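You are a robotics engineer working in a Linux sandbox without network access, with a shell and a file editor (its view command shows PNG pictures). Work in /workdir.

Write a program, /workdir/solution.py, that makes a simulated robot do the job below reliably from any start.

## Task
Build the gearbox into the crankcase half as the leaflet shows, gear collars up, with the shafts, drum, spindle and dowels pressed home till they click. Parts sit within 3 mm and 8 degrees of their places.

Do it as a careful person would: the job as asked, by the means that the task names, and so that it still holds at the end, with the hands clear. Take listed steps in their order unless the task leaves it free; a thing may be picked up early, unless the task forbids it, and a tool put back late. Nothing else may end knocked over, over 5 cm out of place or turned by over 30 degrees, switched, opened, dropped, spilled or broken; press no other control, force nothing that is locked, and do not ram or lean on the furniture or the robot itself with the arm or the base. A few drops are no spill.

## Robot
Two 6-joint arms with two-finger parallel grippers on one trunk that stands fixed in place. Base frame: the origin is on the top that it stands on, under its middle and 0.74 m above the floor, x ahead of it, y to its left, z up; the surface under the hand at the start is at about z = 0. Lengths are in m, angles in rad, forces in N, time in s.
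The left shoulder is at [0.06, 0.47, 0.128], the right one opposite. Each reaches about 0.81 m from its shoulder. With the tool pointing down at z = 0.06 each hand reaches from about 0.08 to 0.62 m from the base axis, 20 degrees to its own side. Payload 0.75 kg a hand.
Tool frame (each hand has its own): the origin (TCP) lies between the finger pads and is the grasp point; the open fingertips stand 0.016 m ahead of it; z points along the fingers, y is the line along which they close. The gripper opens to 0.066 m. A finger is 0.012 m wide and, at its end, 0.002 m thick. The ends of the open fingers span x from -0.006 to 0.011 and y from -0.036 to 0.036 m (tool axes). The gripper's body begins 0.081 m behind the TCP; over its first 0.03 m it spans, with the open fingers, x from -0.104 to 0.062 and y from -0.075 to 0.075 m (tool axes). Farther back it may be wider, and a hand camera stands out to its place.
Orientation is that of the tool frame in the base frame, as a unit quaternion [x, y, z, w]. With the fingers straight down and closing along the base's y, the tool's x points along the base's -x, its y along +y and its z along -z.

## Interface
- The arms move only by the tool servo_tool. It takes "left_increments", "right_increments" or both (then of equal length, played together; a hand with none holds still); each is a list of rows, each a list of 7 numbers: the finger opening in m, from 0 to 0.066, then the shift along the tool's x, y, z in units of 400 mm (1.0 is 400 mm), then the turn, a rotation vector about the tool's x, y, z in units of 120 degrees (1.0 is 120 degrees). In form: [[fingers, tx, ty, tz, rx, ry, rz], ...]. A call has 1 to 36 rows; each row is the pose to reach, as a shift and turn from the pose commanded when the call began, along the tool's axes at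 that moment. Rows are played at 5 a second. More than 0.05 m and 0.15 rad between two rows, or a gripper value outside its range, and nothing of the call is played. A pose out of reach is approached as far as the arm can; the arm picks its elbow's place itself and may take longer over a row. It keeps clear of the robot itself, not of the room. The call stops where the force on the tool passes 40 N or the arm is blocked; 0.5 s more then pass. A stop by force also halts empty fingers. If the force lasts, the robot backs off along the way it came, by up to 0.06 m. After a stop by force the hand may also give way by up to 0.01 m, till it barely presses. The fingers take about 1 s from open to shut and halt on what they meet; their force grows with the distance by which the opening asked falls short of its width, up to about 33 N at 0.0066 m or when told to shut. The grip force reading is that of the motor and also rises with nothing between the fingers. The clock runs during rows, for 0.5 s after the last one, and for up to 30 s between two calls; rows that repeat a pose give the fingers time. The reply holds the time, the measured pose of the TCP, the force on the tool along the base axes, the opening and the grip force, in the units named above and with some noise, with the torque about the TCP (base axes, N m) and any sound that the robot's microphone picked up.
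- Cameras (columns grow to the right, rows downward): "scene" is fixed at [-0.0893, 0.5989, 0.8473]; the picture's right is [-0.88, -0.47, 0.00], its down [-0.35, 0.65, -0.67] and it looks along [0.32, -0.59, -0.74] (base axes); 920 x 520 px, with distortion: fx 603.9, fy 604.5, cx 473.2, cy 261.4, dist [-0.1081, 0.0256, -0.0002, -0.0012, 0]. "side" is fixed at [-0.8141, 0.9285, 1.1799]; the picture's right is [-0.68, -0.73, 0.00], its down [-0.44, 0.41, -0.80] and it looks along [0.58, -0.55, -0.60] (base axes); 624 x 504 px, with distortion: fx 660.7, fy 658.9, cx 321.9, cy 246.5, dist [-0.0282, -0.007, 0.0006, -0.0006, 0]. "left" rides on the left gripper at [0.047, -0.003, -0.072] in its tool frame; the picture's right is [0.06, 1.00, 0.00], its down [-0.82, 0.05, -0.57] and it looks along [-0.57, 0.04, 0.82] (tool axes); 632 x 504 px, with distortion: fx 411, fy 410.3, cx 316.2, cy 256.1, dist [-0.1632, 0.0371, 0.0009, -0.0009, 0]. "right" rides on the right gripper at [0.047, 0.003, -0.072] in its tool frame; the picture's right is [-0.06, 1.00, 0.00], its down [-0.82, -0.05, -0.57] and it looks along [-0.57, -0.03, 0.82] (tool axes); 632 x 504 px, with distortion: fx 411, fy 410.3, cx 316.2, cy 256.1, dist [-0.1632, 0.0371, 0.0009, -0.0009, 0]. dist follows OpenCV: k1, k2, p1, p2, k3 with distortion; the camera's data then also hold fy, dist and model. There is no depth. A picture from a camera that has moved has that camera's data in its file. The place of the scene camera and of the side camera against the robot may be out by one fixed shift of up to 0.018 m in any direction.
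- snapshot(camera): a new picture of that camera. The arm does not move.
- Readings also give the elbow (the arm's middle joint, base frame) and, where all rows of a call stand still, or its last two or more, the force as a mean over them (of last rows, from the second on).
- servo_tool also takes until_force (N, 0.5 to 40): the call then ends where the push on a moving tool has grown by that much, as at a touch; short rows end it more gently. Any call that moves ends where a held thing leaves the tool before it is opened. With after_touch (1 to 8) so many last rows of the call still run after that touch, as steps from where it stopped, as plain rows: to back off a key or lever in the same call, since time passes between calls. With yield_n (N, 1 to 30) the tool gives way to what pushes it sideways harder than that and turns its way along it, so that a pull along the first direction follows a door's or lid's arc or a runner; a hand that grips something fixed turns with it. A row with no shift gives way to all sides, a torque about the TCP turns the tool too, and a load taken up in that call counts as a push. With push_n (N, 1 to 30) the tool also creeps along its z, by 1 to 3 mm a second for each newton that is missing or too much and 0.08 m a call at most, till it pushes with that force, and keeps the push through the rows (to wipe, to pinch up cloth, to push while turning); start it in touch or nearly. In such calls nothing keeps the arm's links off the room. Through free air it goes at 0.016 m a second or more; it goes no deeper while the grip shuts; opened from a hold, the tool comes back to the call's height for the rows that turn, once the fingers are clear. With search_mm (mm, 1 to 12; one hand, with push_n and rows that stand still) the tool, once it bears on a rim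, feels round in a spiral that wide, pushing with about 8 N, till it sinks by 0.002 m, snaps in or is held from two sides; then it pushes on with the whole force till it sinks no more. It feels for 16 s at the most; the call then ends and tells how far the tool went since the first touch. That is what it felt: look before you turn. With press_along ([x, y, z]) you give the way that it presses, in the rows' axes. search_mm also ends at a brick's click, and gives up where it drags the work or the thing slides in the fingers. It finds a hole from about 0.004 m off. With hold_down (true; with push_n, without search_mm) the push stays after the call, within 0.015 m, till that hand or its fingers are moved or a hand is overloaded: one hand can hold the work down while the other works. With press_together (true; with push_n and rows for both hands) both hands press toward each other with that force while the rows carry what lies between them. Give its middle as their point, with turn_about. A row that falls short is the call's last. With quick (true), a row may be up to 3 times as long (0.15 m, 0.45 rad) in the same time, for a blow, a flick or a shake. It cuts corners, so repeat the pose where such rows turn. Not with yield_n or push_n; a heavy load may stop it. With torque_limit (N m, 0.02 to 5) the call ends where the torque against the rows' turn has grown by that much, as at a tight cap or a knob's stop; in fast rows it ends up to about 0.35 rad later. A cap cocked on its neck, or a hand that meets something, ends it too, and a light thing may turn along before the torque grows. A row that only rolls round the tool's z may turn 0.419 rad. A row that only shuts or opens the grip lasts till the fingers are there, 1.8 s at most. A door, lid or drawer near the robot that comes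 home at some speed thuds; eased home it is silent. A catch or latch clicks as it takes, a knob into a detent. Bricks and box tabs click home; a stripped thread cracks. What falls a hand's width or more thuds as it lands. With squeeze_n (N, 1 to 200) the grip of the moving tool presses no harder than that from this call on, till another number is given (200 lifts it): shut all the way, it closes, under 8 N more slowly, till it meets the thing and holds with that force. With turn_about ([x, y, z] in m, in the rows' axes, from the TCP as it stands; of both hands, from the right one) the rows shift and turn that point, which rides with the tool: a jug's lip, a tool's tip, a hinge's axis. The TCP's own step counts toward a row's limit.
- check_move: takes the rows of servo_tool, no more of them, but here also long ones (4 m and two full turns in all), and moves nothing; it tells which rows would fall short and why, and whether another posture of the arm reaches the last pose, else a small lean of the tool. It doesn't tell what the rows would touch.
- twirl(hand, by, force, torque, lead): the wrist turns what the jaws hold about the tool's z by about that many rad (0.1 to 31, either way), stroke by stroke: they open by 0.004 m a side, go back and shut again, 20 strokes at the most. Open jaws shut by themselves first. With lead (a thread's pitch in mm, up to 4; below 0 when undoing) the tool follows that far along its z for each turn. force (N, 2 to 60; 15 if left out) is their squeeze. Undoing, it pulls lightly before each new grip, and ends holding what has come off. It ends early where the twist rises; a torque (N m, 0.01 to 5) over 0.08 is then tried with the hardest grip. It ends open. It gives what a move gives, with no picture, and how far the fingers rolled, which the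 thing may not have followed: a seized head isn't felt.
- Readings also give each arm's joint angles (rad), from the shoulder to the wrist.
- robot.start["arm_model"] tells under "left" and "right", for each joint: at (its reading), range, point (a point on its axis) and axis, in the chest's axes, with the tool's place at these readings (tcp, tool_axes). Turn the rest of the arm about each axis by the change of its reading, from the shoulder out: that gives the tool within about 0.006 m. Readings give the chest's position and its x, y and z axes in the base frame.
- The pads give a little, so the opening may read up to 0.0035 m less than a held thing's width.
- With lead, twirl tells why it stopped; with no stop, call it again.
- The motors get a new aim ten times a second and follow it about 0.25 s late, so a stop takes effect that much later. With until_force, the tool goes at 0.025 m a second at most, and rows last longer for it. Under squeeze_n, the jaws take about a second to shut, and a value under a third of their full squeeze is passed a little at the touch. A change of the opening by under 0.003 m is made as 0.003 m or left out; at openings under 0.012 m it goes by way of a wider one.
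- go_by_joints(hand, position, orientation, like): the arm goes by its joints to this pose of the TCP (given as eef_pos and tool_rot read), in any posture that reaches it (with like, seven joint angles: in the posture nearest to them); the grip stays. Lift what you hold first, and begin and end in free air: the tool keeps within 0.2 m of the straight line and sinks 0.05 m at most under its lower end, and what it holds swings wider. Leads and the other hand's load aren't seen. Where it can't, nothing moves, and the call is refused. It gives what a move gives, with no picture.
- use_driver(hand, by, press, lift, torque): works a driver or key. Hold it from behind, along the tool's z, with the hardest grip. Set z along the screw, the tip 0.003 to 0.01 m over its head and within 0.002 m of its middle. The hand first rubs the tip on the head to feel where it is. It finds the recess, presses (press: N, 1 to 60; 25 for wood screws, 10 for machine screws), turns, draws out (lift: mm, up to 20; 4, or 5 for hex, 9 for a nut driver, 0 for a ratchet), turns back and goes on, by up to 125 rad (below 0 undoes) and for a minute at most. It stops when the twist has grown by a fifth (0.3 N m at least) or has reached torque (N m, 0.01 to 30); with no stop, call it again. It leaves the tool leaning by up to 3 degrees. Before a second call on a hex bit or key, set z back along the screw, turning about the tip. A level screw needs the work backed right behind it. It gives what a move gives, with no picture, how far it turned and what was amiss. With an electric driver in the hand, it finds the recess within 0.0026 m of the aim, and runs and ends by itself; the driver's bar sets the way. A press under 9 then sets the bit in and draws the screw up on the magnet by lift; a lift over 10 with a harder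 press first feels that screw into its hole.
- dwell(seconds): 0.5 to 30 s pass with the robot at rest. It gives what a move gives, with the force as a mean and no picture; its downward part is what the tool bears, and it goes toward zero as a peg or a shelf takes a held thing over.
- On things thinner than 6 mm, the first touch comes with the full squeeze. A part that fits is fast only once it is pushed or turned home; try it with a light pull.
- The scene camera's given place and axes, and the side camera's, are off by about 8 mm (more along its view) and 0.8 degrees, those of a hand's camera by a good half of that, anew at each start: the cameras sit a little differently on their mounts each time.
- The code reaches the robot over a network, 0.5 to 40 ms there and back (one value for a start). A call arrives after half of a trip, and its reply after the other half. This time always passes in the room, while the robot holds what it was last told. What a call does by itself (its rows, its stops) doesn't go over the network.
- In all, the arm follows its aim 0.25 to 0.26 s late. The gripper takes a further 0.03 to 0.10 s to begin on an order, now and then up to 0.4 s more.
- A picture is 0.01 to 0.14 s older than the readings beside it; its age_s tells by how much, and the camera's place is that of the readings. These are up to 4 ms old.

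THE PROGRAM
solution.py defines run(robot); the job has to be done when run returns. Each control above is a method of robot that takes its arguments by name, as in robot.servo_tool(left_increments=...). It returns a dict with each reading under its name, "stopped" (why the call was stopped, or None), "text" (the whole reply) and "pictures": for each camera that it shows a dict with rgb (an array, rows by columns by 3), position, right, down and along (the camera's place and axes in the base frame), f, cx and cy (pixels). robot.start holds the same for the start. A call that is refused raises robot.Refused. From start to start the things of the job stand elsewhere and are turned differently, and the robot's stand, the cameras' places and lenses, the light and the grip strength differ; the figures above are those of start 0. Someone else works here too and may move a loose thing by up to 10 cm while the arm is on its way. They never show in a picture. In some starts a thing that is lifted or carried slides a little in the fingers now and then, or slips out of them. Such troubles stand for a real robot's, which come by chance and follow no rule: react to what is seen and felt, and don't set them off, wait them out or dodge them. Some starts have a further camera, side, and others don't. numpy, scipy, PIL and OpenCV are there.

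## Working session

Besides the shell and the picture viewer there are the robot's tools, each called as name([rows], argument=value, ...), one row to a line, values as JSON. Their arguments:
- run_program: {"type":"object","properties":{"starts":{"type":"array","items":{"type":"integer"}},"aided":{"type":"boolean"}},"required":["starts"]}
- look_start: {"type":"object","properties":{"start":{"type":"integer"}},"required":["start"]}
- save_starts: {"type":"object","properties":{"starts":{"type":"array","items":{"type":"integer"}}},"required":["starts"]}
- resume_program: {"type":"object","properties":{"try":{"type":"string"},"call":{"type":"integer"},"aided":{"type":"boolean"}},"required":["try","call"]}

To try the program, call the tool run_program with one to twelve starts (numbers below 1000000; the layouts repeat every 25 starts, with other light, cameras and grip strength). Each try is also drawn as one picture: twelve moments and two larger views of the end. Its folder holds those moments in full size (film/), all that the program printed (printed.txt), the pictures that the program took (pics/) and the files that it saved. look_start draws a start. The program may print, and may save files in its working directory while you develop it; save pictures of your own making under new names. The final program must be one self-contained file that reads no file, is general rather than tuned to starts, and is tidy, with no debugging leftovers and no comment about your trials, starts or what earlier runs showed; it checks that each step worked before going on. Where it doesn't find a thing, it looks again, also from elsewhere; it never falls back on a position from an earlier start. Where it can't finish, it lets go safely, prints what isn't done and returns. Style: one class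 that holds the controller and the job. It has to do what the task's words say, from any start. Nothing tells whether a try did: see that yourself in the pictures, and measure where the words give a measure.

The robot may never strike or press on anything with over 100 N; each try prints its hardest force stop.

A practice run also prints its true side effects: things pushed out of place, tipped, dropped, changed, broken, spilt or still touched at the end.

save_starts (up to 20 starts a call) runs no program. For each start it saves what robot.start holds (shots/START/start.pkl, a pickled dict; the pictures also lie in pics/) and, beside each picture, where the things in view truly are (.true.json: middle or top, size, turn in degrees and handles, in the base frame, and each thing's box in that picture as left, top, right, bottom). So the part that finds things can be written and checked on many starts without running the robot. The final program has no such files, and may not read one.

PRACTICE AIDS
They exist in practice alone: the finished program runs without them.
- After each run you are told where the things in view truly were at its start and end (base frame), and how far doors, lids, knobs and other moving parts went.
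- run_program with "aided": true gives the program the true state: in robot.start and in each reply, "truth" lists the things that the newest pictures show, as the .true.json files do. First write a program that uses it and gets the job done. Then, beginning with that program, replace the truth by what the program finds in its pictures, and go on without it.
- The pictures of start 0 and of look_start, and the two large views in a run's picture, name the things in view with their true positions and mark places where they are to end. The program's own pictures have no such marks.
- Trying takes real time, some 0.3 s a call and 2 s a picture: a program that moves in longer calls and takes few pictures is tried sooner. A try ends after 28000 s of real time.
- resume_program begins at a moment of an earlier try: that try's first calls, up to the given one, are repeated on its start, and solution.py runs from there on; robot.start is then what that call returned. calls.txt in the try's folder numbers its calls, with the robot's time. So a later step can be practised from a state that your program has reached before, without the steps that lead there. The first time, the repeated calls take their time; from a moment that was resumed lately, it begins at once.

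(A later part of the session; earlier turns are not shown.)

```bash
cd /workdir && wc -l gearbox.py && sed -n 1,520p gearbox.py
```

```text
2019 gearbox.py
"""Builds the gearbox into the crankcase half, in the leaflet's order.

Lengths are in millimetres, angles in radians, and poses are 4 x 4 matrices in the base frame.
"""
from contextlib import suppress
from itertools import product
from operator import itemgetter
from types import SimpleNamespace as Record

import cv2
import numpy as np
from scipy.ndimage import map_coordinates
from scipy.optimize import least_squares, linear_sum_assignment
from scipy.spatial import KDTree

DEG = np.pi / 180
X, Y, Z = np.eye(3)
first = itemgetter(0)


def altered(record, **changes):
    return Record(**{**vars(record), **changes})


# ---------------------------------------------------------------- poses

def shift(x=0.0, y=0.0, z=0.0):
    pose = np.eye(4)
    pose[:3, 3] = x, y, z
    return pose


def turn(rotation_vector):
    pose = np.eye(4)
    pose[:3, :3] = cv2.Rodrigues(np.asarray(rotation_vector, float))[0]
    return pose


def motion(twist):
    """The pose for a shift and a rotation vector."""
    pose = turn(twist[3:])
    pose[:3, 3] = twist[:3]
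    return pose


def twist_of(pose):
    rotation = pose[:3, :3]
    axis = np.array([rotation[2, 1] - rotation[1, 2], rotation[0, 2] - rotation[2, 0],
                     rotation[1, 0] - rotation[0, 1]]) / 2
    sine, cosine = np.linalg.norm(axis), (np.trace(rotation) - 1) / 2
    if cosine < -0.99:
        return np.r_[pose[:3, 3], cv2.Rodrigues(rotation)[0].ravel()]
    return np.r_[pose[:3, 3], axis * (np.arctan2(sine, cosine) / max(sine, 1e-12))]


def inverse(pose):
    result = np.eye(4)
    result[:3, :3] = pose[:3, :3].T
    result[:3, 3] = -pose[:3, 3] @ pose[:3, :3]
    return result


def carry(pose, points):
    return np.asarray(points, float) @ pose[:3, :3].T + pose[:3, 3]


def apart(pose, other, lever):
    """How far two poses differ, with a turn counted as the way that a point at this lever goes."""
    return np.linalg.norm(twist_of(inverse(pose) @ other) * np.repeat([1, lever], 3))


def unit(vectors):
    return vectors / np.maximum(np.linalg.norm(vectors, axis=-1, keepdims=True), 1e-12)


def spokes(angles):
    """Level unit vectors at these angles."""
    return np.c_[np.cos(angles), np.sin(angles), 0 * angles]


def pointing_down(heading=0.0, lean=0.0):
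    """The tool's attitude; with a lean above zero the fingertips lead along the heading."""
    return turn(Z * heading) @ turn(Y * (np.pi - lean))


# ---------------------------------------------------------------- the arms

SIDE = {"left": -1, "right": 1}
OTHER = {"left": "right", "right": "left"}
SHOULDER = {"left": np.array([60.0, 470.0, 127.9]), "right": np.array([60.0, -470.0, 127.9])}
UPPER_ARM, FOREARM, WRIST_TO_TCP = np.array([59.5, 0.0, 300.0]), 300.0, 199.7
JOINT_RANGE = np.array([[-3.05, -1.81, 0.30, -3.05, 0.20, -3.05], [1.34, 1.22, 3.10, 3.05, 2.19, 3.05]])
KEEP_OUT = np.array([[60.0, 470.0, 10.0, 140.0], [60.0, -470.0, 10.0, 140.0], [0.0, 0.0, 30.0, 90.0]])
JOINT_PLAY = np.array([3.8, 1.2, 1.2, 1.5, 1.4, 4.0]) * 1e-3
JOINT_PLAY_BY_LOAD = np.array([0.0, 1.25, 1.3, 0.0, 0.0, 0.0]) * 1e-3
JOINT_SAG = np.array([0.0, 2.4, 2.6, 6.0, 2.0, 0.0]) * 1e-3
JOINT_STIFFNESS = np.array([70.0, 200.0, 220.0, 45.0, 75.0, 24.0])
ROW_UNITS = np.repeat([400.0, 120 * DEG], 3)
CAMERA_MOUNT = {"left": motion(np.r_[47.0, -3.4, -71.3, np.array([-28.04, -26.46, 83.54]) * DEG]),
                "right": motion(np.r_[46.9, 2.5, -71.7, np.array([-26.82, -28.52, 90.14]) * DEG])}


def arm_chain(hand, joints):
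    """The tool's pose, and a point on each joint's axis with that axis."""
    axes = np.array([Z * SIDE[hand], Y, Y, Z * SIDE[hand], Y, Z * SIDE[hand]])
    links = (SHOULDER[hand], np.zeros(3), UPPER_ARM, Z * FOREARM, np.zeros(3), np.zeros(3))
    pose, points, directions = np.eye(4), [], []
    for link, axis, angle in zip(links, axes, joints):
        pose = pose @ motion(np.r_[link, axis * angle])
        points.append(pose[:3, 3])
        directions.append(pose[:3, :3] @ axis)
    return pose @ shift(z=WRIST_TO_TCP), np.array(points), np.array(directions)


def arm_joints(hand, pose):
    """The elbow-up joint angles for a tool pose; a pose out of reach gives a stretched elbow."""
    wrist = pose[:3, 3] - WRIST_TO_TCP * pose[:3, 2] - SHOULDER[hand]
    upper, crook = np.linalg.norm(UPPER_ARM), np.arctan2(UPPER_ARM[0], UPPER_ARM[2])
    bearing = np.arctan2(wrist[1], wrist[0])
    bend = np.arccos(np.clip((wrist @ wrist - upper ** 2 - FOREARM ** 2) / (2 * upper * FOREARM), -1, 1))
    pitch = (np.arctan2(np.hypot(wrist[0], wrist[1]), wrist[2])
             - np.arctan2(FOREARM * np.sin(bend), upper + FOREARM * np.cos(bend)))
    rest = (turn(Z * bearing) @ turn(Y * (pitch + bend))).T @ pose
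    side = SIDE[hand]
    return np.array([bearing * side, pitch - crook, bend + crook, np.arctan2(rest[1, 2], rest[0, 2]) * side,
                     np.arccos(np.clip(rest[2, 2], -1, 1)), np.arctan2(rest[2, 1], -rest[2, 0]) * side])


def within_reach(hand, pose):
    """The pose, drawn toward the shoulder at its own height if it lies too far out."""
    wrist = pose[:3, 3] - WRIST_TO_TCP * pose[:3, 2] - SHOULDER[hand]
    spread = np.hypot(wrist[0], wrist[1])
    excess = max(0.0, 1 - np.sqrt(max(598 ** 2 - wrist[2] ** 2, 1.0)) / spread)
    return shift(*(-excess * wrist[:2])) @ pose


def joint_margin(joints):
    """How far the joints are from their limits, and the upper arm from leaning out over the stand's side."""
    return min((joints - JOINT_RANGE[0]).min(), (JOINT_RANGE[1] - joints).min(),
               0.19 + np.sin(joints[1]) * np.sin(joints[0]))


def sag_and_play(hand, joints):
    """How far the arm's weight turns each joint, and how far a motor must lead its joint to overcome friction."""
    tool, points, axes = arm_chain(hand, joints)
    torque = np.zeros(6)
    for mass, centre, carried_by in ((0.8, 0.3 * points[1] + 0.7 * points[2], 2),
                                     (0.9, 0.5 * (points[2] + points[3]), 3),
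                                     (0.9, carry(tool, [-10, 0, -125]), 6)):
        lever, hinges = centre - points[:carried_by], axes[:carried_by]
        torque[:carried_by] += 9.81e-3 * mass * (lever[:, 0] * hinges[:, 1] - lever[:, 1] * hinges[:, 0])
    return JOINT_SAG * torque, JOINT_PLAY + JOINT_PLAY_BY_LOAD * abs(torque)


# ---------------------------------------------------------------- shapes

def disc(radius, bottom, top, x=0.0, y=0.0):
    """A solid is an upright prism: centre, yaw, half length, half width, corner radius, bottom, top."""
    return x, y, 0.0, 0.0, 0.0, radius, bottom, top


def block(start, end, width, bottom, top):
    (x, y), (dx, dy) = np.add(start, end) / 2, np.subtract(end, start)
    return x, y, np.arctan2(dy, dx), np.hypot(dx, dy) / 2, width / 2, 0.0, bottom, top


def wall(corners, width, bottom, top):
    return [block(start, end, width, bottom, top) for start, end in zip(corners, corners[1:])]


def distances(solids, points):
    """The signed distance from each point to the nearest of the solids."""
    x, y, yaw, length, width, radius, bottom, top = np.asarray(solids, np.float32).T
    points = np.asarray(points, np.float32)
    dx, dy = points[..., :1] - x, points[..., 1:2] - y
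    along = abs(dx * np.cos(yaw) + dy * np.sin(yaw)) - length
    across = abs(dy * np.cos(yaw) - dx * np.sin(yaw)) - width
    flat = np.hypot(np.maximum(along, 0), np.maximum(across, 0)) + np.minimum(np.maximum(along, across), 0) - radius
    tall = np.maximum(points[..., 2:] - top, bottom - points[..., 2:])
    return (np.hypot(np.maximum(flat, 0), np.maximum(tall, 0)) + np.minimum(np.maximum(flat, tall), 0)).min(-1)


def outline(solid, spacing):
    """Points round a solid's footprint, and their outward normals."""
    x, y, yaw, length, width, radius = solid[:6]
    if radius:
        normals = spokes(np.linspace(0, 2 * np.pi, int(2 * np.pi * radius / spacing) + 4, endpoint=False))
        return [x, y, 0] + radius * normals, normals
    corners = np.array([[1, 1, 0], [-1, 1, 0], [-1, -1, 0], [1, -1, 0]]) * [length, width, 0]
    sides = [np.linspace(a, b, int(np.linalg.norm(b - a) / spacing) + 1, endpoint=False)
             for a, b in zip(corners, np.roll(corners, -1, 0))]
    normals = np.concatenate([np.tile(normal, (len(side), 1)) for side, normal in zip(sides, (Y, -X, -Y, X))])
    return carry(shift(x, y) @ turn(Z * yaw), np.concatenate(sides)), carry(turn(Z * yaw), normals)


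def skin(solids, spacing):
    """Points on the sides of the solids."""
    return np.concatenate([outline(solid, spacing)[0] + Z * height for solid in solids
                           for height in np.linspace(solid[6], solid[7], int((solid[7] - solid[6]) / spacing) + 2)])


def finger_slice(z):
    """The finger's extent along the tool's x and, from its pad outward, along y."""
    sections = np.array([[-72, -30, 24, 8, 30], [-50, -33, 29, 7, 27], [-20, -20, 18, 3.5, 18],
                         [0, -11, 13, 1, 10], [16, -4.5, 9.5, 0, 2.5]])
    return [np.interp(z, sections[:, 0], column) for column in sections[:, 1:].T]


def finger_skin():
    slices = []
    for z in (16, 13, 10, 6, 2, -2, -7, -12, -18, -25, -32, -40, -48, -56, -64, -72):
        back, front, inner, outer = finger_slice(z)
        middle = (inner + outer) / 2
        slices.append(outline(block((back, middle), (front, middle), outer - inner, z, z), 4.5 - z / 16)[0] + Z * z)
    return np.concatenate(slices)


FINGER = finger_skin()
FINGER_FACE = np.array([[x, 0, z] for z in np.arange(-24, 16.1, 1.0) for x in np.linspace(*finger_slice(z)[:2], 12)])
HAND_BODY = np.concatenate([
    skin([block((-38, 0), (30, 0), 158, -108, -71), block((20, 0), (64, 0), 26, -125, -68),
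          block((-122, 0), (-45, 0), 58, -150, -87), block((-18, 0), (10, 0), 130, -72, -71),
          block((-100, 0), (-65, 0), 20, -88, -87)], 13),
    skin([block((-52, 0), (32, 0), 76, -235, -110)], 24)])


def hand_skin(*openings):
    finger = np.concatenate([FINGER + Y * opening / 2 for opening in openings])
    return np.concatenate([finger, finger * [1, -1, 1], HAND_BODY])


def pinch_pose(x, y, low, high, attitude):
    """The tool pose whose pads reach down to `low` and, up to `high`, are centred on the place."""
    face = carry(attitude, FINGER_FACE)
    lowest = face[:, 2].min()
    centre = face[face[:, 2] <= lowest + high - low].mean(0)
    return shift(x - centre[0], y - centre[1], low - lowest) @ attitude


# ---------------------------------------------------------------- the parts

UNSEEN, BENCH, RED, STEEL, BROWN, YELLOW = range(6)


def model(kind, colour, solids, profiles=(), body=None, bore=0.0, tipped=None):
    """A part as it stands when built in, with its origin on its axis at its foot.

    `solids` are what it bumps with. In a picture it shows its `profiles` and the upright edges of its `body`,
    which can be seen through within the radius `bore`. When tipped over, it may look like another model.
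    """
    points = skin(solids, 6)
    corners = [np.concatenate([outline(solid, 3)[0] + Z * height for height in solid[6:]]) for solid in solids]
    return Record(kind=kind, colour=colour, solids=np.array(solids), skin=points, corners=corners, profiles=profiles,
                  body=np.array(body or solids), bore=bore, tipped=tipped,
                  middle=((points.min(0) + points.max(0)) / 2).round(),
                  height=max(solid[7] for solid in solids), radius=max(solid[5] for solid in solids))


def rings(*circles, centre=(0, 0)):
    """Profiles for radii and heights. A profile is a closed line of corners, anticlockwise, with its bottom and top."""
    angles = np.linspace(0, 2 * np.pi, 41)
    return [(centre + radius * np.c_[np.cos(angles), np.sin(angles)], height, height) for radius, height in circles]


def rectangle(length, width, bottom, top):
    return np.array([(1, 1), (-1, 1), (-1, -1), (1, -1), (1, 1)]) * [length / 2, width / 2], bottom, top


def tipped_gear(radius, *collar):
    """A gear as it shows from its side or from below."""
    solids = [disc(radius + 1.8, 0, 10), *collar]
    rims = [(solid[5], height) for solid in solids for height in solid[6:]]
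    return model("gear", STEEL, solids, rings((7.6, 0), (7.6, solids[-1][7]), *rims))


def gear(diameter, height):
    radius, collar = diameter / 2, disc(12, 10, height)
    grooves = [(radius - inset, 10) for inset in (3.0, 4.2) if radius > 17]
    profiles = rings((7.6, height), (12, height), (12, 10), (radius + 1.8, 10), *grooves)
    return model("gear", STEEL, [disc(radius, 0, 10), collar], profiles, [collar], tipped=tipped_gear(radius, collar))


def shaft(colour, solids, circles):
    return model("shaft", colour, [disc(6, 0, 11.5), *solids], rings((5.9, 0), *circles))


PRONG = [(47, 14.7), (39, 14.7), (30.5, 11), (25.5, 3)]
FORK_SIDE = np.array([(28.7, 3), (31.5, 9), (38, 12.7), (47.8, 12.8), (47.8, 16.8), (40.5, 17.2), (36, 16.3),
                      (29, 12.2), (24.5, 6), (6, 6)])
FORK_PROFILE = np.r_[FORK_SIDE[::-1] * [1, -1], FORK_SIDE], 0, 4
PINION_TEETH = [(radius, (18 * tooth + flank) * DEG) for tooth in range(21)
                for radius, flank in ((13.3, -5.8), (16.4, -2.5), (16.4, 2.5), (13.3, 5.8))][:81]
PINION_PROFILE = np.array([(radius * np.cos(angle), radius * np.sin(angle)) for radius, angle in PINION_TEETH]), 10, 10
SHAFT_TIP = [disc(6.7, 78, 85), disc(5.6, 86.5, 89)]
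MODELS = {
    "mainshaft": shaft(STEEL, [disc(10.1, 11.5, 27.5), disc(7.3, 27.5, 78), *SHAFT_TIP],
                       [(10.1, 21.5), (10.1, 27.5), (6.7, 78), (5, 89)]),
    "countershaft": shaft(STEEL, [disc(7.3, 11.5, 78), *SHAFT_TIP], [(7.2, 11.5), (6.7, 78), (5, 89)]),
    "kick spindle": shaft(BROWN, [disc(12.2, 11.5, 15), disc(7.5, 15, 102.5), disc(5.5, 102.5, 104.5)],
                          [(12.2, 11.5), (12, 15), (7.5, 15), (7.5, 102.5), (5.5, 104.5)]),
    "largest countershaft gear": gear(58, 16),
    "large countershaft gear": gear(52, 16),
    "small countershaft gear": gear(46, 16),
    "smallest countershaft gear": gear(37, 13),
    "small mainshaft gear": gear(26, 16),
    "medium mainshaft gear": gear(32, 16),
    "large mainshaft gear": gear(42, 13),
    "kick pinion": model("gear", BROWN, [disc(14.5, 0, 10)], [*rings((7.6, 10)), PINION_PROFILE], [disc(12.6, 0, 10)],
                         tipped=tipped_gear(14.5)),
    "shift fork": model("fork", YELLOW, [disc(8, 0, 16), block((5, 0), (27, 0), 11.5, 0, 4), *wall(PRONG, 4.3, 0, 4),
                                         *wall(np.multiply(PRONG, [1, -1]), 4.3, 0, 4)],
                        [*rings((5.3, 16), (8, 16), (8, 0), (5.3, 0)), FORK_PROFILE], [disc(8, 0, 16)]),
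    "thrust washer": model("washer", STEEL, [disc(13, 0, 2)], rings((7.7, 2), (13, 2), (13, 0))),
    "shift drum": model("drum", STEEL, [disc(6, 0, 12), disc(15, 12, 68), disc(6, 68, 80)],
                        rings((5, 0), (6, 1), (6, 12), (15, 12.5), (15, 67.5), (6, 68), (6, 79), (5, 80)),
                        [disc(6, 1, 12), disc(15, 12.5, 67.5), disc(6, 68, 79)]),
    "oil strainer": model("strainer", STEEL, [block((-18, 0), (18, 0), 5, 0, 34)], [rectangle(36, 5, 0, 34)]),
    "case dowel": model("dowel", STEEL, [disc(5, 0, 24)], rings((3.4, 0), (4, 0), (5, 1), (5, 23), (4, 24), (3.4, 24)),
                        [disc(5, 1, 23)], 3.5)}
# What shows at a washer's place while the washer isn't there.
BARE_COLLAR = model("gear", STEEL, [disc(12, -3, 0)], rings((7.7, 0), (12, 0), (12, -3)))

MAIN, COUNTER, RAIL, SPINDLE, DRUM = (0, 0), (0, -40), (35.7, -20), (-23.7, -77.8), (63, -20)
DOWELS = (-50, 72), (52, -94)


def stage(name, place, seat, entry, drops=(0,), yaw=0.0):
    """A part's place in the case, the heights of its foot when seated and when entering, and where it may be let go."""
    return Record(name=name, seat=shift(*place, seat) @ turn(Z * yaw * DEG), entry=entry, drops=drops)


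STAGES = (
    stage("countershaft", COUNTER, 28.5, 40, (0, 3)),
    stage("mainshaft", MAIN, 28.5, 40, (0, 3)),
    stage("largest countershaft gear", COUNTER, 40, 117.5, (0, 8, 16)),
    stage("small mainshaft gear", MAIN, 56, 117.5, (0, 8)),
    stage("large countershaft gear", COUNTER, 56, 117.5, (0, 8)),
    stage("shift fork", RAIL, 66, 106.5, yaw=-150.7),
    stage("medium mainshaft gear", MAIN, 72, 117.5, (0, 8)),
    stage("small countershaft gear", COUNTER, 72, 117.5, (0, 8)),
    stage("shift fork", RAIL, 82, 106.5, yaw=150.7),
    stage("large mainshaft gear", MAIN, 88, 117.5, (0, 6)),
    stage("smallest countershaft gear", COUNTER, 88, 117.5, (0, 6)),
    stage("thrust washer", MAIN, 101, 117.5, (1, 4)),
    stage("thrust washer", COUNTER, 101, 117.5, (1, 4)),
    stage("kick spindle", SPINDLE, 28.5, 40, (0, 3)),
    stage("shift drum", DRUM, 28.5, 40, (0, 3)),
    stage("kick pinion", SPINDLE, 45, 133, (0, 8, 16, 26)),
    stage("oil strainer", (-43, 22), 27, 44, (0, 5), 90),
    stage("case dowel", DOWELS[0], 45, 55, (0, 2, 4)),
    stage("case dowel", DOWELS[1], 45, 55, (0, 2, 4)))
PRESSED = ("shaft", "drum", "dowel")
# For each kind of part: the depth at which it is surely in, and the forces that feel it in.
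ENTRY = {"shaft": (5, (4, 7, 10)), "drum": (5, (4, 7, 10)), "dowel": (5.8, (4, 6, 8)), "fork": (7, (4, 7, 9)),
         "strainer": (5, (3, 5, 7)), "gear": (8, (2, 4, 5)), "washer": (7, (1, 2, 3))}

RIM = [(-59, -75), (-60, 0), (-56, 50), (-47, 85), (-30, 106), (0, 114), (30, 108), (48, 90), (55, 60), (63, 30),
       (82, 5), (87, -20), (81, -55), (62, -86), (35, -100), (-10, -111), (-40, -104), (-54, -92), (-59, -75)]
LUGS = (-62, 33), (-62, -77), (-12, -113), (75, -58), (87, 2), (55, 72), (42, 101), (-14, 114)
CASE = [block((-80, -2.5), (110, -2.5), 265, 0, 8), block((-55, -5), (50, -5), 190, 0, 22), *wall(RIM, 9, 0, 54),
        disc(19.5, 0, 40, *MAIN), disc(19.5, 0, 40, *COUNTER), disc(33.5, 0, 39, 6, 72), disc(12, 0, 40, *SPINDLE),
        disc(12, 0, 40, *DRUM), *(disc(10, 0, 55, *place) for place in DOWELS),
        disc(7, 0, 66, *RAIL), disc(5, 0, 106.5, *RAIL),
        block((-43.2, 0), (-43.2, 8), 13, 0, 44), block((-43.2, 36), (-43.2, 44), 13, 0, 44),
        *(disc(7, 0, 54, *lug) for lug in LUGS), *(disc(8, 0, 15, x, y) for x in (-68, 98) for y in (-123, 118))]
ROBOT = [disc(54, 0, 65), disc(42, 0, 130), disc(28, 0, 260, -20),
         *(disc(radius, 0, top, *SHOULDER[hand][:2])
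           for hand in SIDE for radius, top in ((108, 16), (72, 90), (64, 200)))]
RACKS = (
    Record(length=213, width=46, ribs=[],
           slots=(("mainshaft", shift(-80.5, 0, 6)), ("countershaft", shift(-30.5, 0, 6)),
                  ("kick spindle", shift(79.5, 0, 6)))),
    Record(length=136, width=90,
           ribs=[block((-29, 11), (-29, 43), 7, 0, 24), block((27, 11), (27, 43), 7, 0, 24),
                 block((14, -21), (60, -21), 18, 0, 24)],
           slots=(("thrust washer", shift(-29, 27, 24)), ("thrust washer", shift(27, 27, 24)),
                  ("oil strainer", shift(37, -21, 16)))))
RACK_TOP = 16.0


# ---------------------------------------------------------------- pictures

def project(view, points):
    local = carry(inverse(view.camera), points)
    depth = np.maximum(local[..., 2], 1.0)
    x, y = np.clip(local[..., 0] / depth, -1.4, 1.4), np.clip(local[..., 1] / depth, -1.4, 1.4)
    k1, k2, p1, p2 = view.distortion[:4]
    r2 = x * x + y * y
    gain = 1 + k1 * r2 + k2 * r2 * r2
    bent = np.stack([x * gain + 2 * p1 * x * y + p2 * (r2 + 2 * x * x),
                     y * gain + p1 * (r2 + 2 * y * y) + 2 * p2 * x * y], -1)
    return bent * view.focal + view.centre


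def sight_lines(view, pixels):
    matrix = np.array([[view.focal[0], 0, view.centre[0]], [0, view.focal[1], view.centre[1]], [0, 0, 1]])
    flat = cv2.undistortPointsIter(np.asarray(pixels, float).reshape(-1, 1, 2), matrix, view.distortion,
                                   None, None, (cv2.TERM_CRITERIA_COUNT, 12, 0)).reshape(-1, 2)
    return np.c_[flat, np.ones(len(flat))] @ view.camera[:3, :3].T


def onto_level(view, pixels, height):
    lines, eye = sight_lines(view, pixels), view.camera[:3, 3]
    return eye + lines * ((height - eye[2]) / np.minimum(lines[:, 2], -1e-3))[:, None]


def sample(image, pixels):
    return map_coordinates(image, [pixels[..., 1], pixels[..., 0]], order=1, mode="nearest")


def colour_channels(rgb):
    red, green, blue = cv2.split(cv2.GaussianBlur(rgb.astype(np.float32), (0, 0), 0.7))
    return {"light": np.log((red + green + blue) / 3 + 8), "red": 2 * (red - green) / (red + green + 16),
            "blue": 2 * (blue - red) / (blue + red + 16)}


def finger_mask(view):
    mask = np.zeros(view.rgb.shape[:2], np.uint8)
    camera = altered(view, camera=inverse(view.tool) @ view.camera)
    for side in (1, -1):
        finger = (FINGER[FINGER[:, 2] > -58] + Y * (view.width / 2 - 0.3)) * [1, side, 1]
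        cv2.fillConvexPoly(mask, cv2.convexHull(project(camera, finger).astype(np.int32)), 1)
    return cv2.dilate(mask, np.ones((5, 5), np.uint8)) > 0


def edge_field(view):
    """Edge strength and direction at each pixel, as a complex number of twice the normal's angle."""
    if not hasattr(view, "edges"):
        field = 0
        for name, gain in (("light", 1.0), ("red", 1.3), ("blue", 1.6)):
            smooth = cv2.GaussianBlur(view.channels[name], (0, 0), 0.5 if name == "light" else 0.9)
            field = field + (gain / 8 * (cv2.Sobel(smooth, -1, 1, 0) + 1j * cv2.Sobel(smooth, -1, 0, 1))) ** 2
        view.hidden = finger_mask(view)
        view.edges = np.where(view.hidden, 0, field).astype(np.complex64)
    return view.edges


def visible_edges(view, shape, pose, spacing):
    """Points on the part's edges that the camera can see, in the part's frame, with their picture normals."""
    eye, points, tangents = carry(inverse(pose), view.camera[:3, 3]), [], []
    shape = shape.tipped if pose[2, 2] < 0.7 and shape.tipped else shape
    for solid in shape.body:
        x, y, _, _, _, radius, bottom, top = solid
        if radius:
            tangent = np.arccos(min(1.0, radius / np.hypot(eye[0] - x, eye[1] - y)))
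            angles = np.arctan2(eye[1] - y, eye[0] - x) + np.array([-tangent, tangent])
            posts = [x, y, 0] + radius * spokes(angles)
        else:
            posts = outline(solid, np.inf)[0]
        heights = np.arange(bottom + spacing, top - spacing / 2, spacing) if top - bottom > 2.5 else np.zeros(0)
        points += [post + heights[:, None] * Z for post in posts]
        tangents += [np.tile(Z, (len(posts) * len(heights), 1))]
    for corners, bottom, top in shape.profiles:
        lengths = np.r_[0, np.cumsum(np.linalg.norm(np.diff(corners, axis=0), axis=1))]
        marks = np.linspace(0.2, lengths[-1] - 0.2, int(lengths[-1] / spacing) + 8)
        rim, before, after = (np.column_stack([*(np.interp(at, lengths, values) for values in corners.T), 0 * at])
                              for at in (marks, marks - 0.2, marks + 0.2))
        directions = unit(after - before)
        facing = (((eye - rim) * np.cross(directions, Z)).sum(1) > 0) & (bottom < top)
        near, far = (top, bottom) if eye[2] > bottom else (bottom, top)
        points += [rim + Z * near, rim[facing] + Z * far]
        tangents += [directions, directions[facing]]
    points, tangents = np.concatenate(points), np.concatenate(tangents)
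    rays = points[:, None] + unit(eye - points)[:, None] * np.geomspace(1.2, 90, 16)[:, None]
    clear = ((distances(shape.body, rays) > -0.12) | (np.hypot(rays[..., 0], rays[..., 1]) < shape.bore)).all(1)
    points, tangents = points[clear], tangents[clear]
    pixels = project(view, carry(pose, points))
    along = unit(project(view, carry(pose, points + 0.1 * tangents)) - pixels)
    edge_field(view)
    shown = (pixels > 4).all(1) & (pixels < np.array(view.rgb.shape[1::-1]) - 5).all(1)
    shown[shown] = ~view.hidden[tuple(pixels[shown].round().astype(int).T[::-1])]
    return points[shown], np.c_[along[:, 1], -along[:, 0]][shown]


def edge_match(view, pixels, normals):
    """How well the picture has an edge with these normals at these pixels, from -1 to 1, and its strength."""
    field = sample(edge_field(view), pixels)
    strength = (field * (normals[..., 0] - 1j * normals[..., 1]) ** 2).real
    return strength / (abs(field) + 0.025 ** 2), np.sqrt(np.maximum(strength, 0))


def fit_part(views, shape, pose, freedom):
    """Fits a part's edges to pictures, from a pose that may be off by a few of `freedom`'s twists.

    The twists are in the part's frame. Gives the pose and the share of its edges that were found;
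    edge points that crowd together in a picture count as one.
    """
    spacing = max(0.7, min(np.linalg.norm(view.camera[:3, 3] - pose[:3, 3]) for view in views) / 130)

    def linearised(weights):
        moved = pose @ motion(weights @ freedom)
        for view in views:
            points, normals = visible_edges(view, shape, moved, spacing)
            pixels = project(view, carry(moved, points))
            slopes = np.stack([project(view, carry(pose @ motion(weights @ freedom + 0.05 * twist), points)) - pixels
                               for twist in freedom], -1) / 0.05
            yield view, pixels, normals, slopes, 1 / KDTree(pixels).query_ball_point(pixels, 1.7, return_length=True)

    def refine(weights, reaches):
        for reach in reaches:
            rows, misses, trust, count = [], [], [], 0
            for view, pixels, normals, slopes, shares in linearised(weights):
                steps = np.arange(-reach - 0.5, reach + 0.6, 0.5)
                lines = pixels[:, None] + steps[:, None] * normals[:, None]
                match, strength = edge_match(view, lines, normals[:, None])
                middle = strength[:, 1:-1]
                peaks = (middle >= strength[:, :-2]) & (middle > strength[:, 2:]) & (match[:, 1:-1] > 0.3)
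                merit = peaks * np.sqrt(middle) * match[:, 1:-1] / (1 + (steps[1:-1] / reach) ** 2)
                best, each = merit.argmax(1) + 1, np.arange(len(pixels))
                before, peak, after = (strength[each, best + k] for k in (-1, 0, 1))
                misses.append(steps[best] + 0.25 * (before - after) / np.minimum(before - 2 * peak + after, -1e-9))
                trust.append(np.where(merit.max(1) > 0, match[each, best] * shares, 0))
                count += shares.sum()
                rows.append(np.einsum("nak,na->nk", slopes, normals))
            rows, misses, trust = map(np.concatenate, (rows, misses, trust))
            misses, step = np.where(trust > 0, misses, 0), np.zeros(len(freedom))
            for _ in range(4):
                weighted = rows.T * (0.3 * trust / (1 + ((misses - rows @ step) / (0.4 + reach / 5)) ** 2))
                step = np.linalg.solve(weighted @ rows + np.eye(len(freedom)), weighted @ misses - weights)
            weights = weights + step
```

```bash
cd /workdir && cat tmp/camp.py && cat tmp/t62.py && cat harness.py | head -200
```

```text
import sys; sys.path.insert(0,'/workdir')
from exp import *
class Camp(Limited):
    def deliver(s,part,goal):
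        if part.model.kind!='washer': return super().deliver(part,goal)
        hand,seat=part.hand,s.insert(part,goal)
        if seat is None: return s.put_back(part)
        s.let_go(part,seat); part.built=True; s.rise(hand,145)
    def press_home(s,part):
        if part.model.kind!='dowel': return super().press_home(part)
        s.clicked=True; return True
def run(robot):
    rng=np.random.default_rng(int(os.getcwd().split('start')[-1]))
    stages=(0,1,11,12,13,14,16,17,18)
    for k in stages: DROPS[k]=[int(rng.choice([28,45,70,95,120]))]
    main(robot,None,stages,Camp)
from show import *
from exp import hl
import time
np.set_printoptions(precision=1, suppress=True)
run = '062_start287'
k, n0, st = pickle.load(open(f'runs/{run}/ck00.pkl', 'rb'))
b = GearboxBuilder.__new__(GearboxBuilder); b.__dict__.update(st)
for p in b.parts: p.model = MODELS[p.name]; p.solids = p.model.solids
part = b.parts[0]; part.hand, part.fallen = 'left', True
b.forget(part); print(part.pose)
v = prep(load(run, 91)); t = time.time(); b.find_racks([v]); b.take_stock([v]); print(time.time() - t)
print(part.pose, part.find.score)
t = time.time(); p = b.plan_stage(part); print(p.cost, p.hand, hl(p.stance), p.stance[:3, 3], p.goal.pose[:3, 3], time.time() - t); print(np.round(p.grip, 2).tolist())
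before = part.pose
v = prep(load(run, 157)); print(b.refit_resting(v, part, 3.5), part.pose[:3, 2] / DEG, part.pose[:3, 3] - before[:3, 3])
cv2.imwrite('tmp/m.png', overlay(v, part.model, [before, part.pose], 600))
"""Dev only: logging proxy, checkpoints."""
import pickle, time, os, re, traceback, numpy as np
np.set_printoptions(precision=1, suppress=True, linewidth=170)
class Proxy:
    def __init__(s, robot, n0=0):
        s._r=robot; s.start=robot.start; s.Refused=robot.Refused; s.n=n0; s.f=open('log.txt','w'); s.t0=time.time(); s.truth=robot.start.get('truth'); s.spent={}
    def log(s,*a):
        print('[%d %.0fs]'%(s.n,time.time()-s.t0),*a,file=s.f,flush=True)
    def __getattr__(s,name):
        fn=getattr(s._r,name)
        def call(**kw):
            t=time.time(); r=fn(**kw); s.n+=1; s.spent[name]=s.spent.get(name,0)+time.time()-t
            if r.get('truth') is not None: s.truth=r['truth']
            if name!='snapshot':
                extra=[l for l in r['text'].split('\n') if not re.match(r'(t:|left_|right_|chest |left joints allow|right joints allow)',l) and l.strip()]
                if extra or r.get('stopped'): s.log('   <%s>'%name,r.get('stopped'),'|',' / '.join(extra)[:300])
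            return r
        return call
def state(b): return {k:v for k,v in b.__dict__.items() if k not in('robot','reading')}
```

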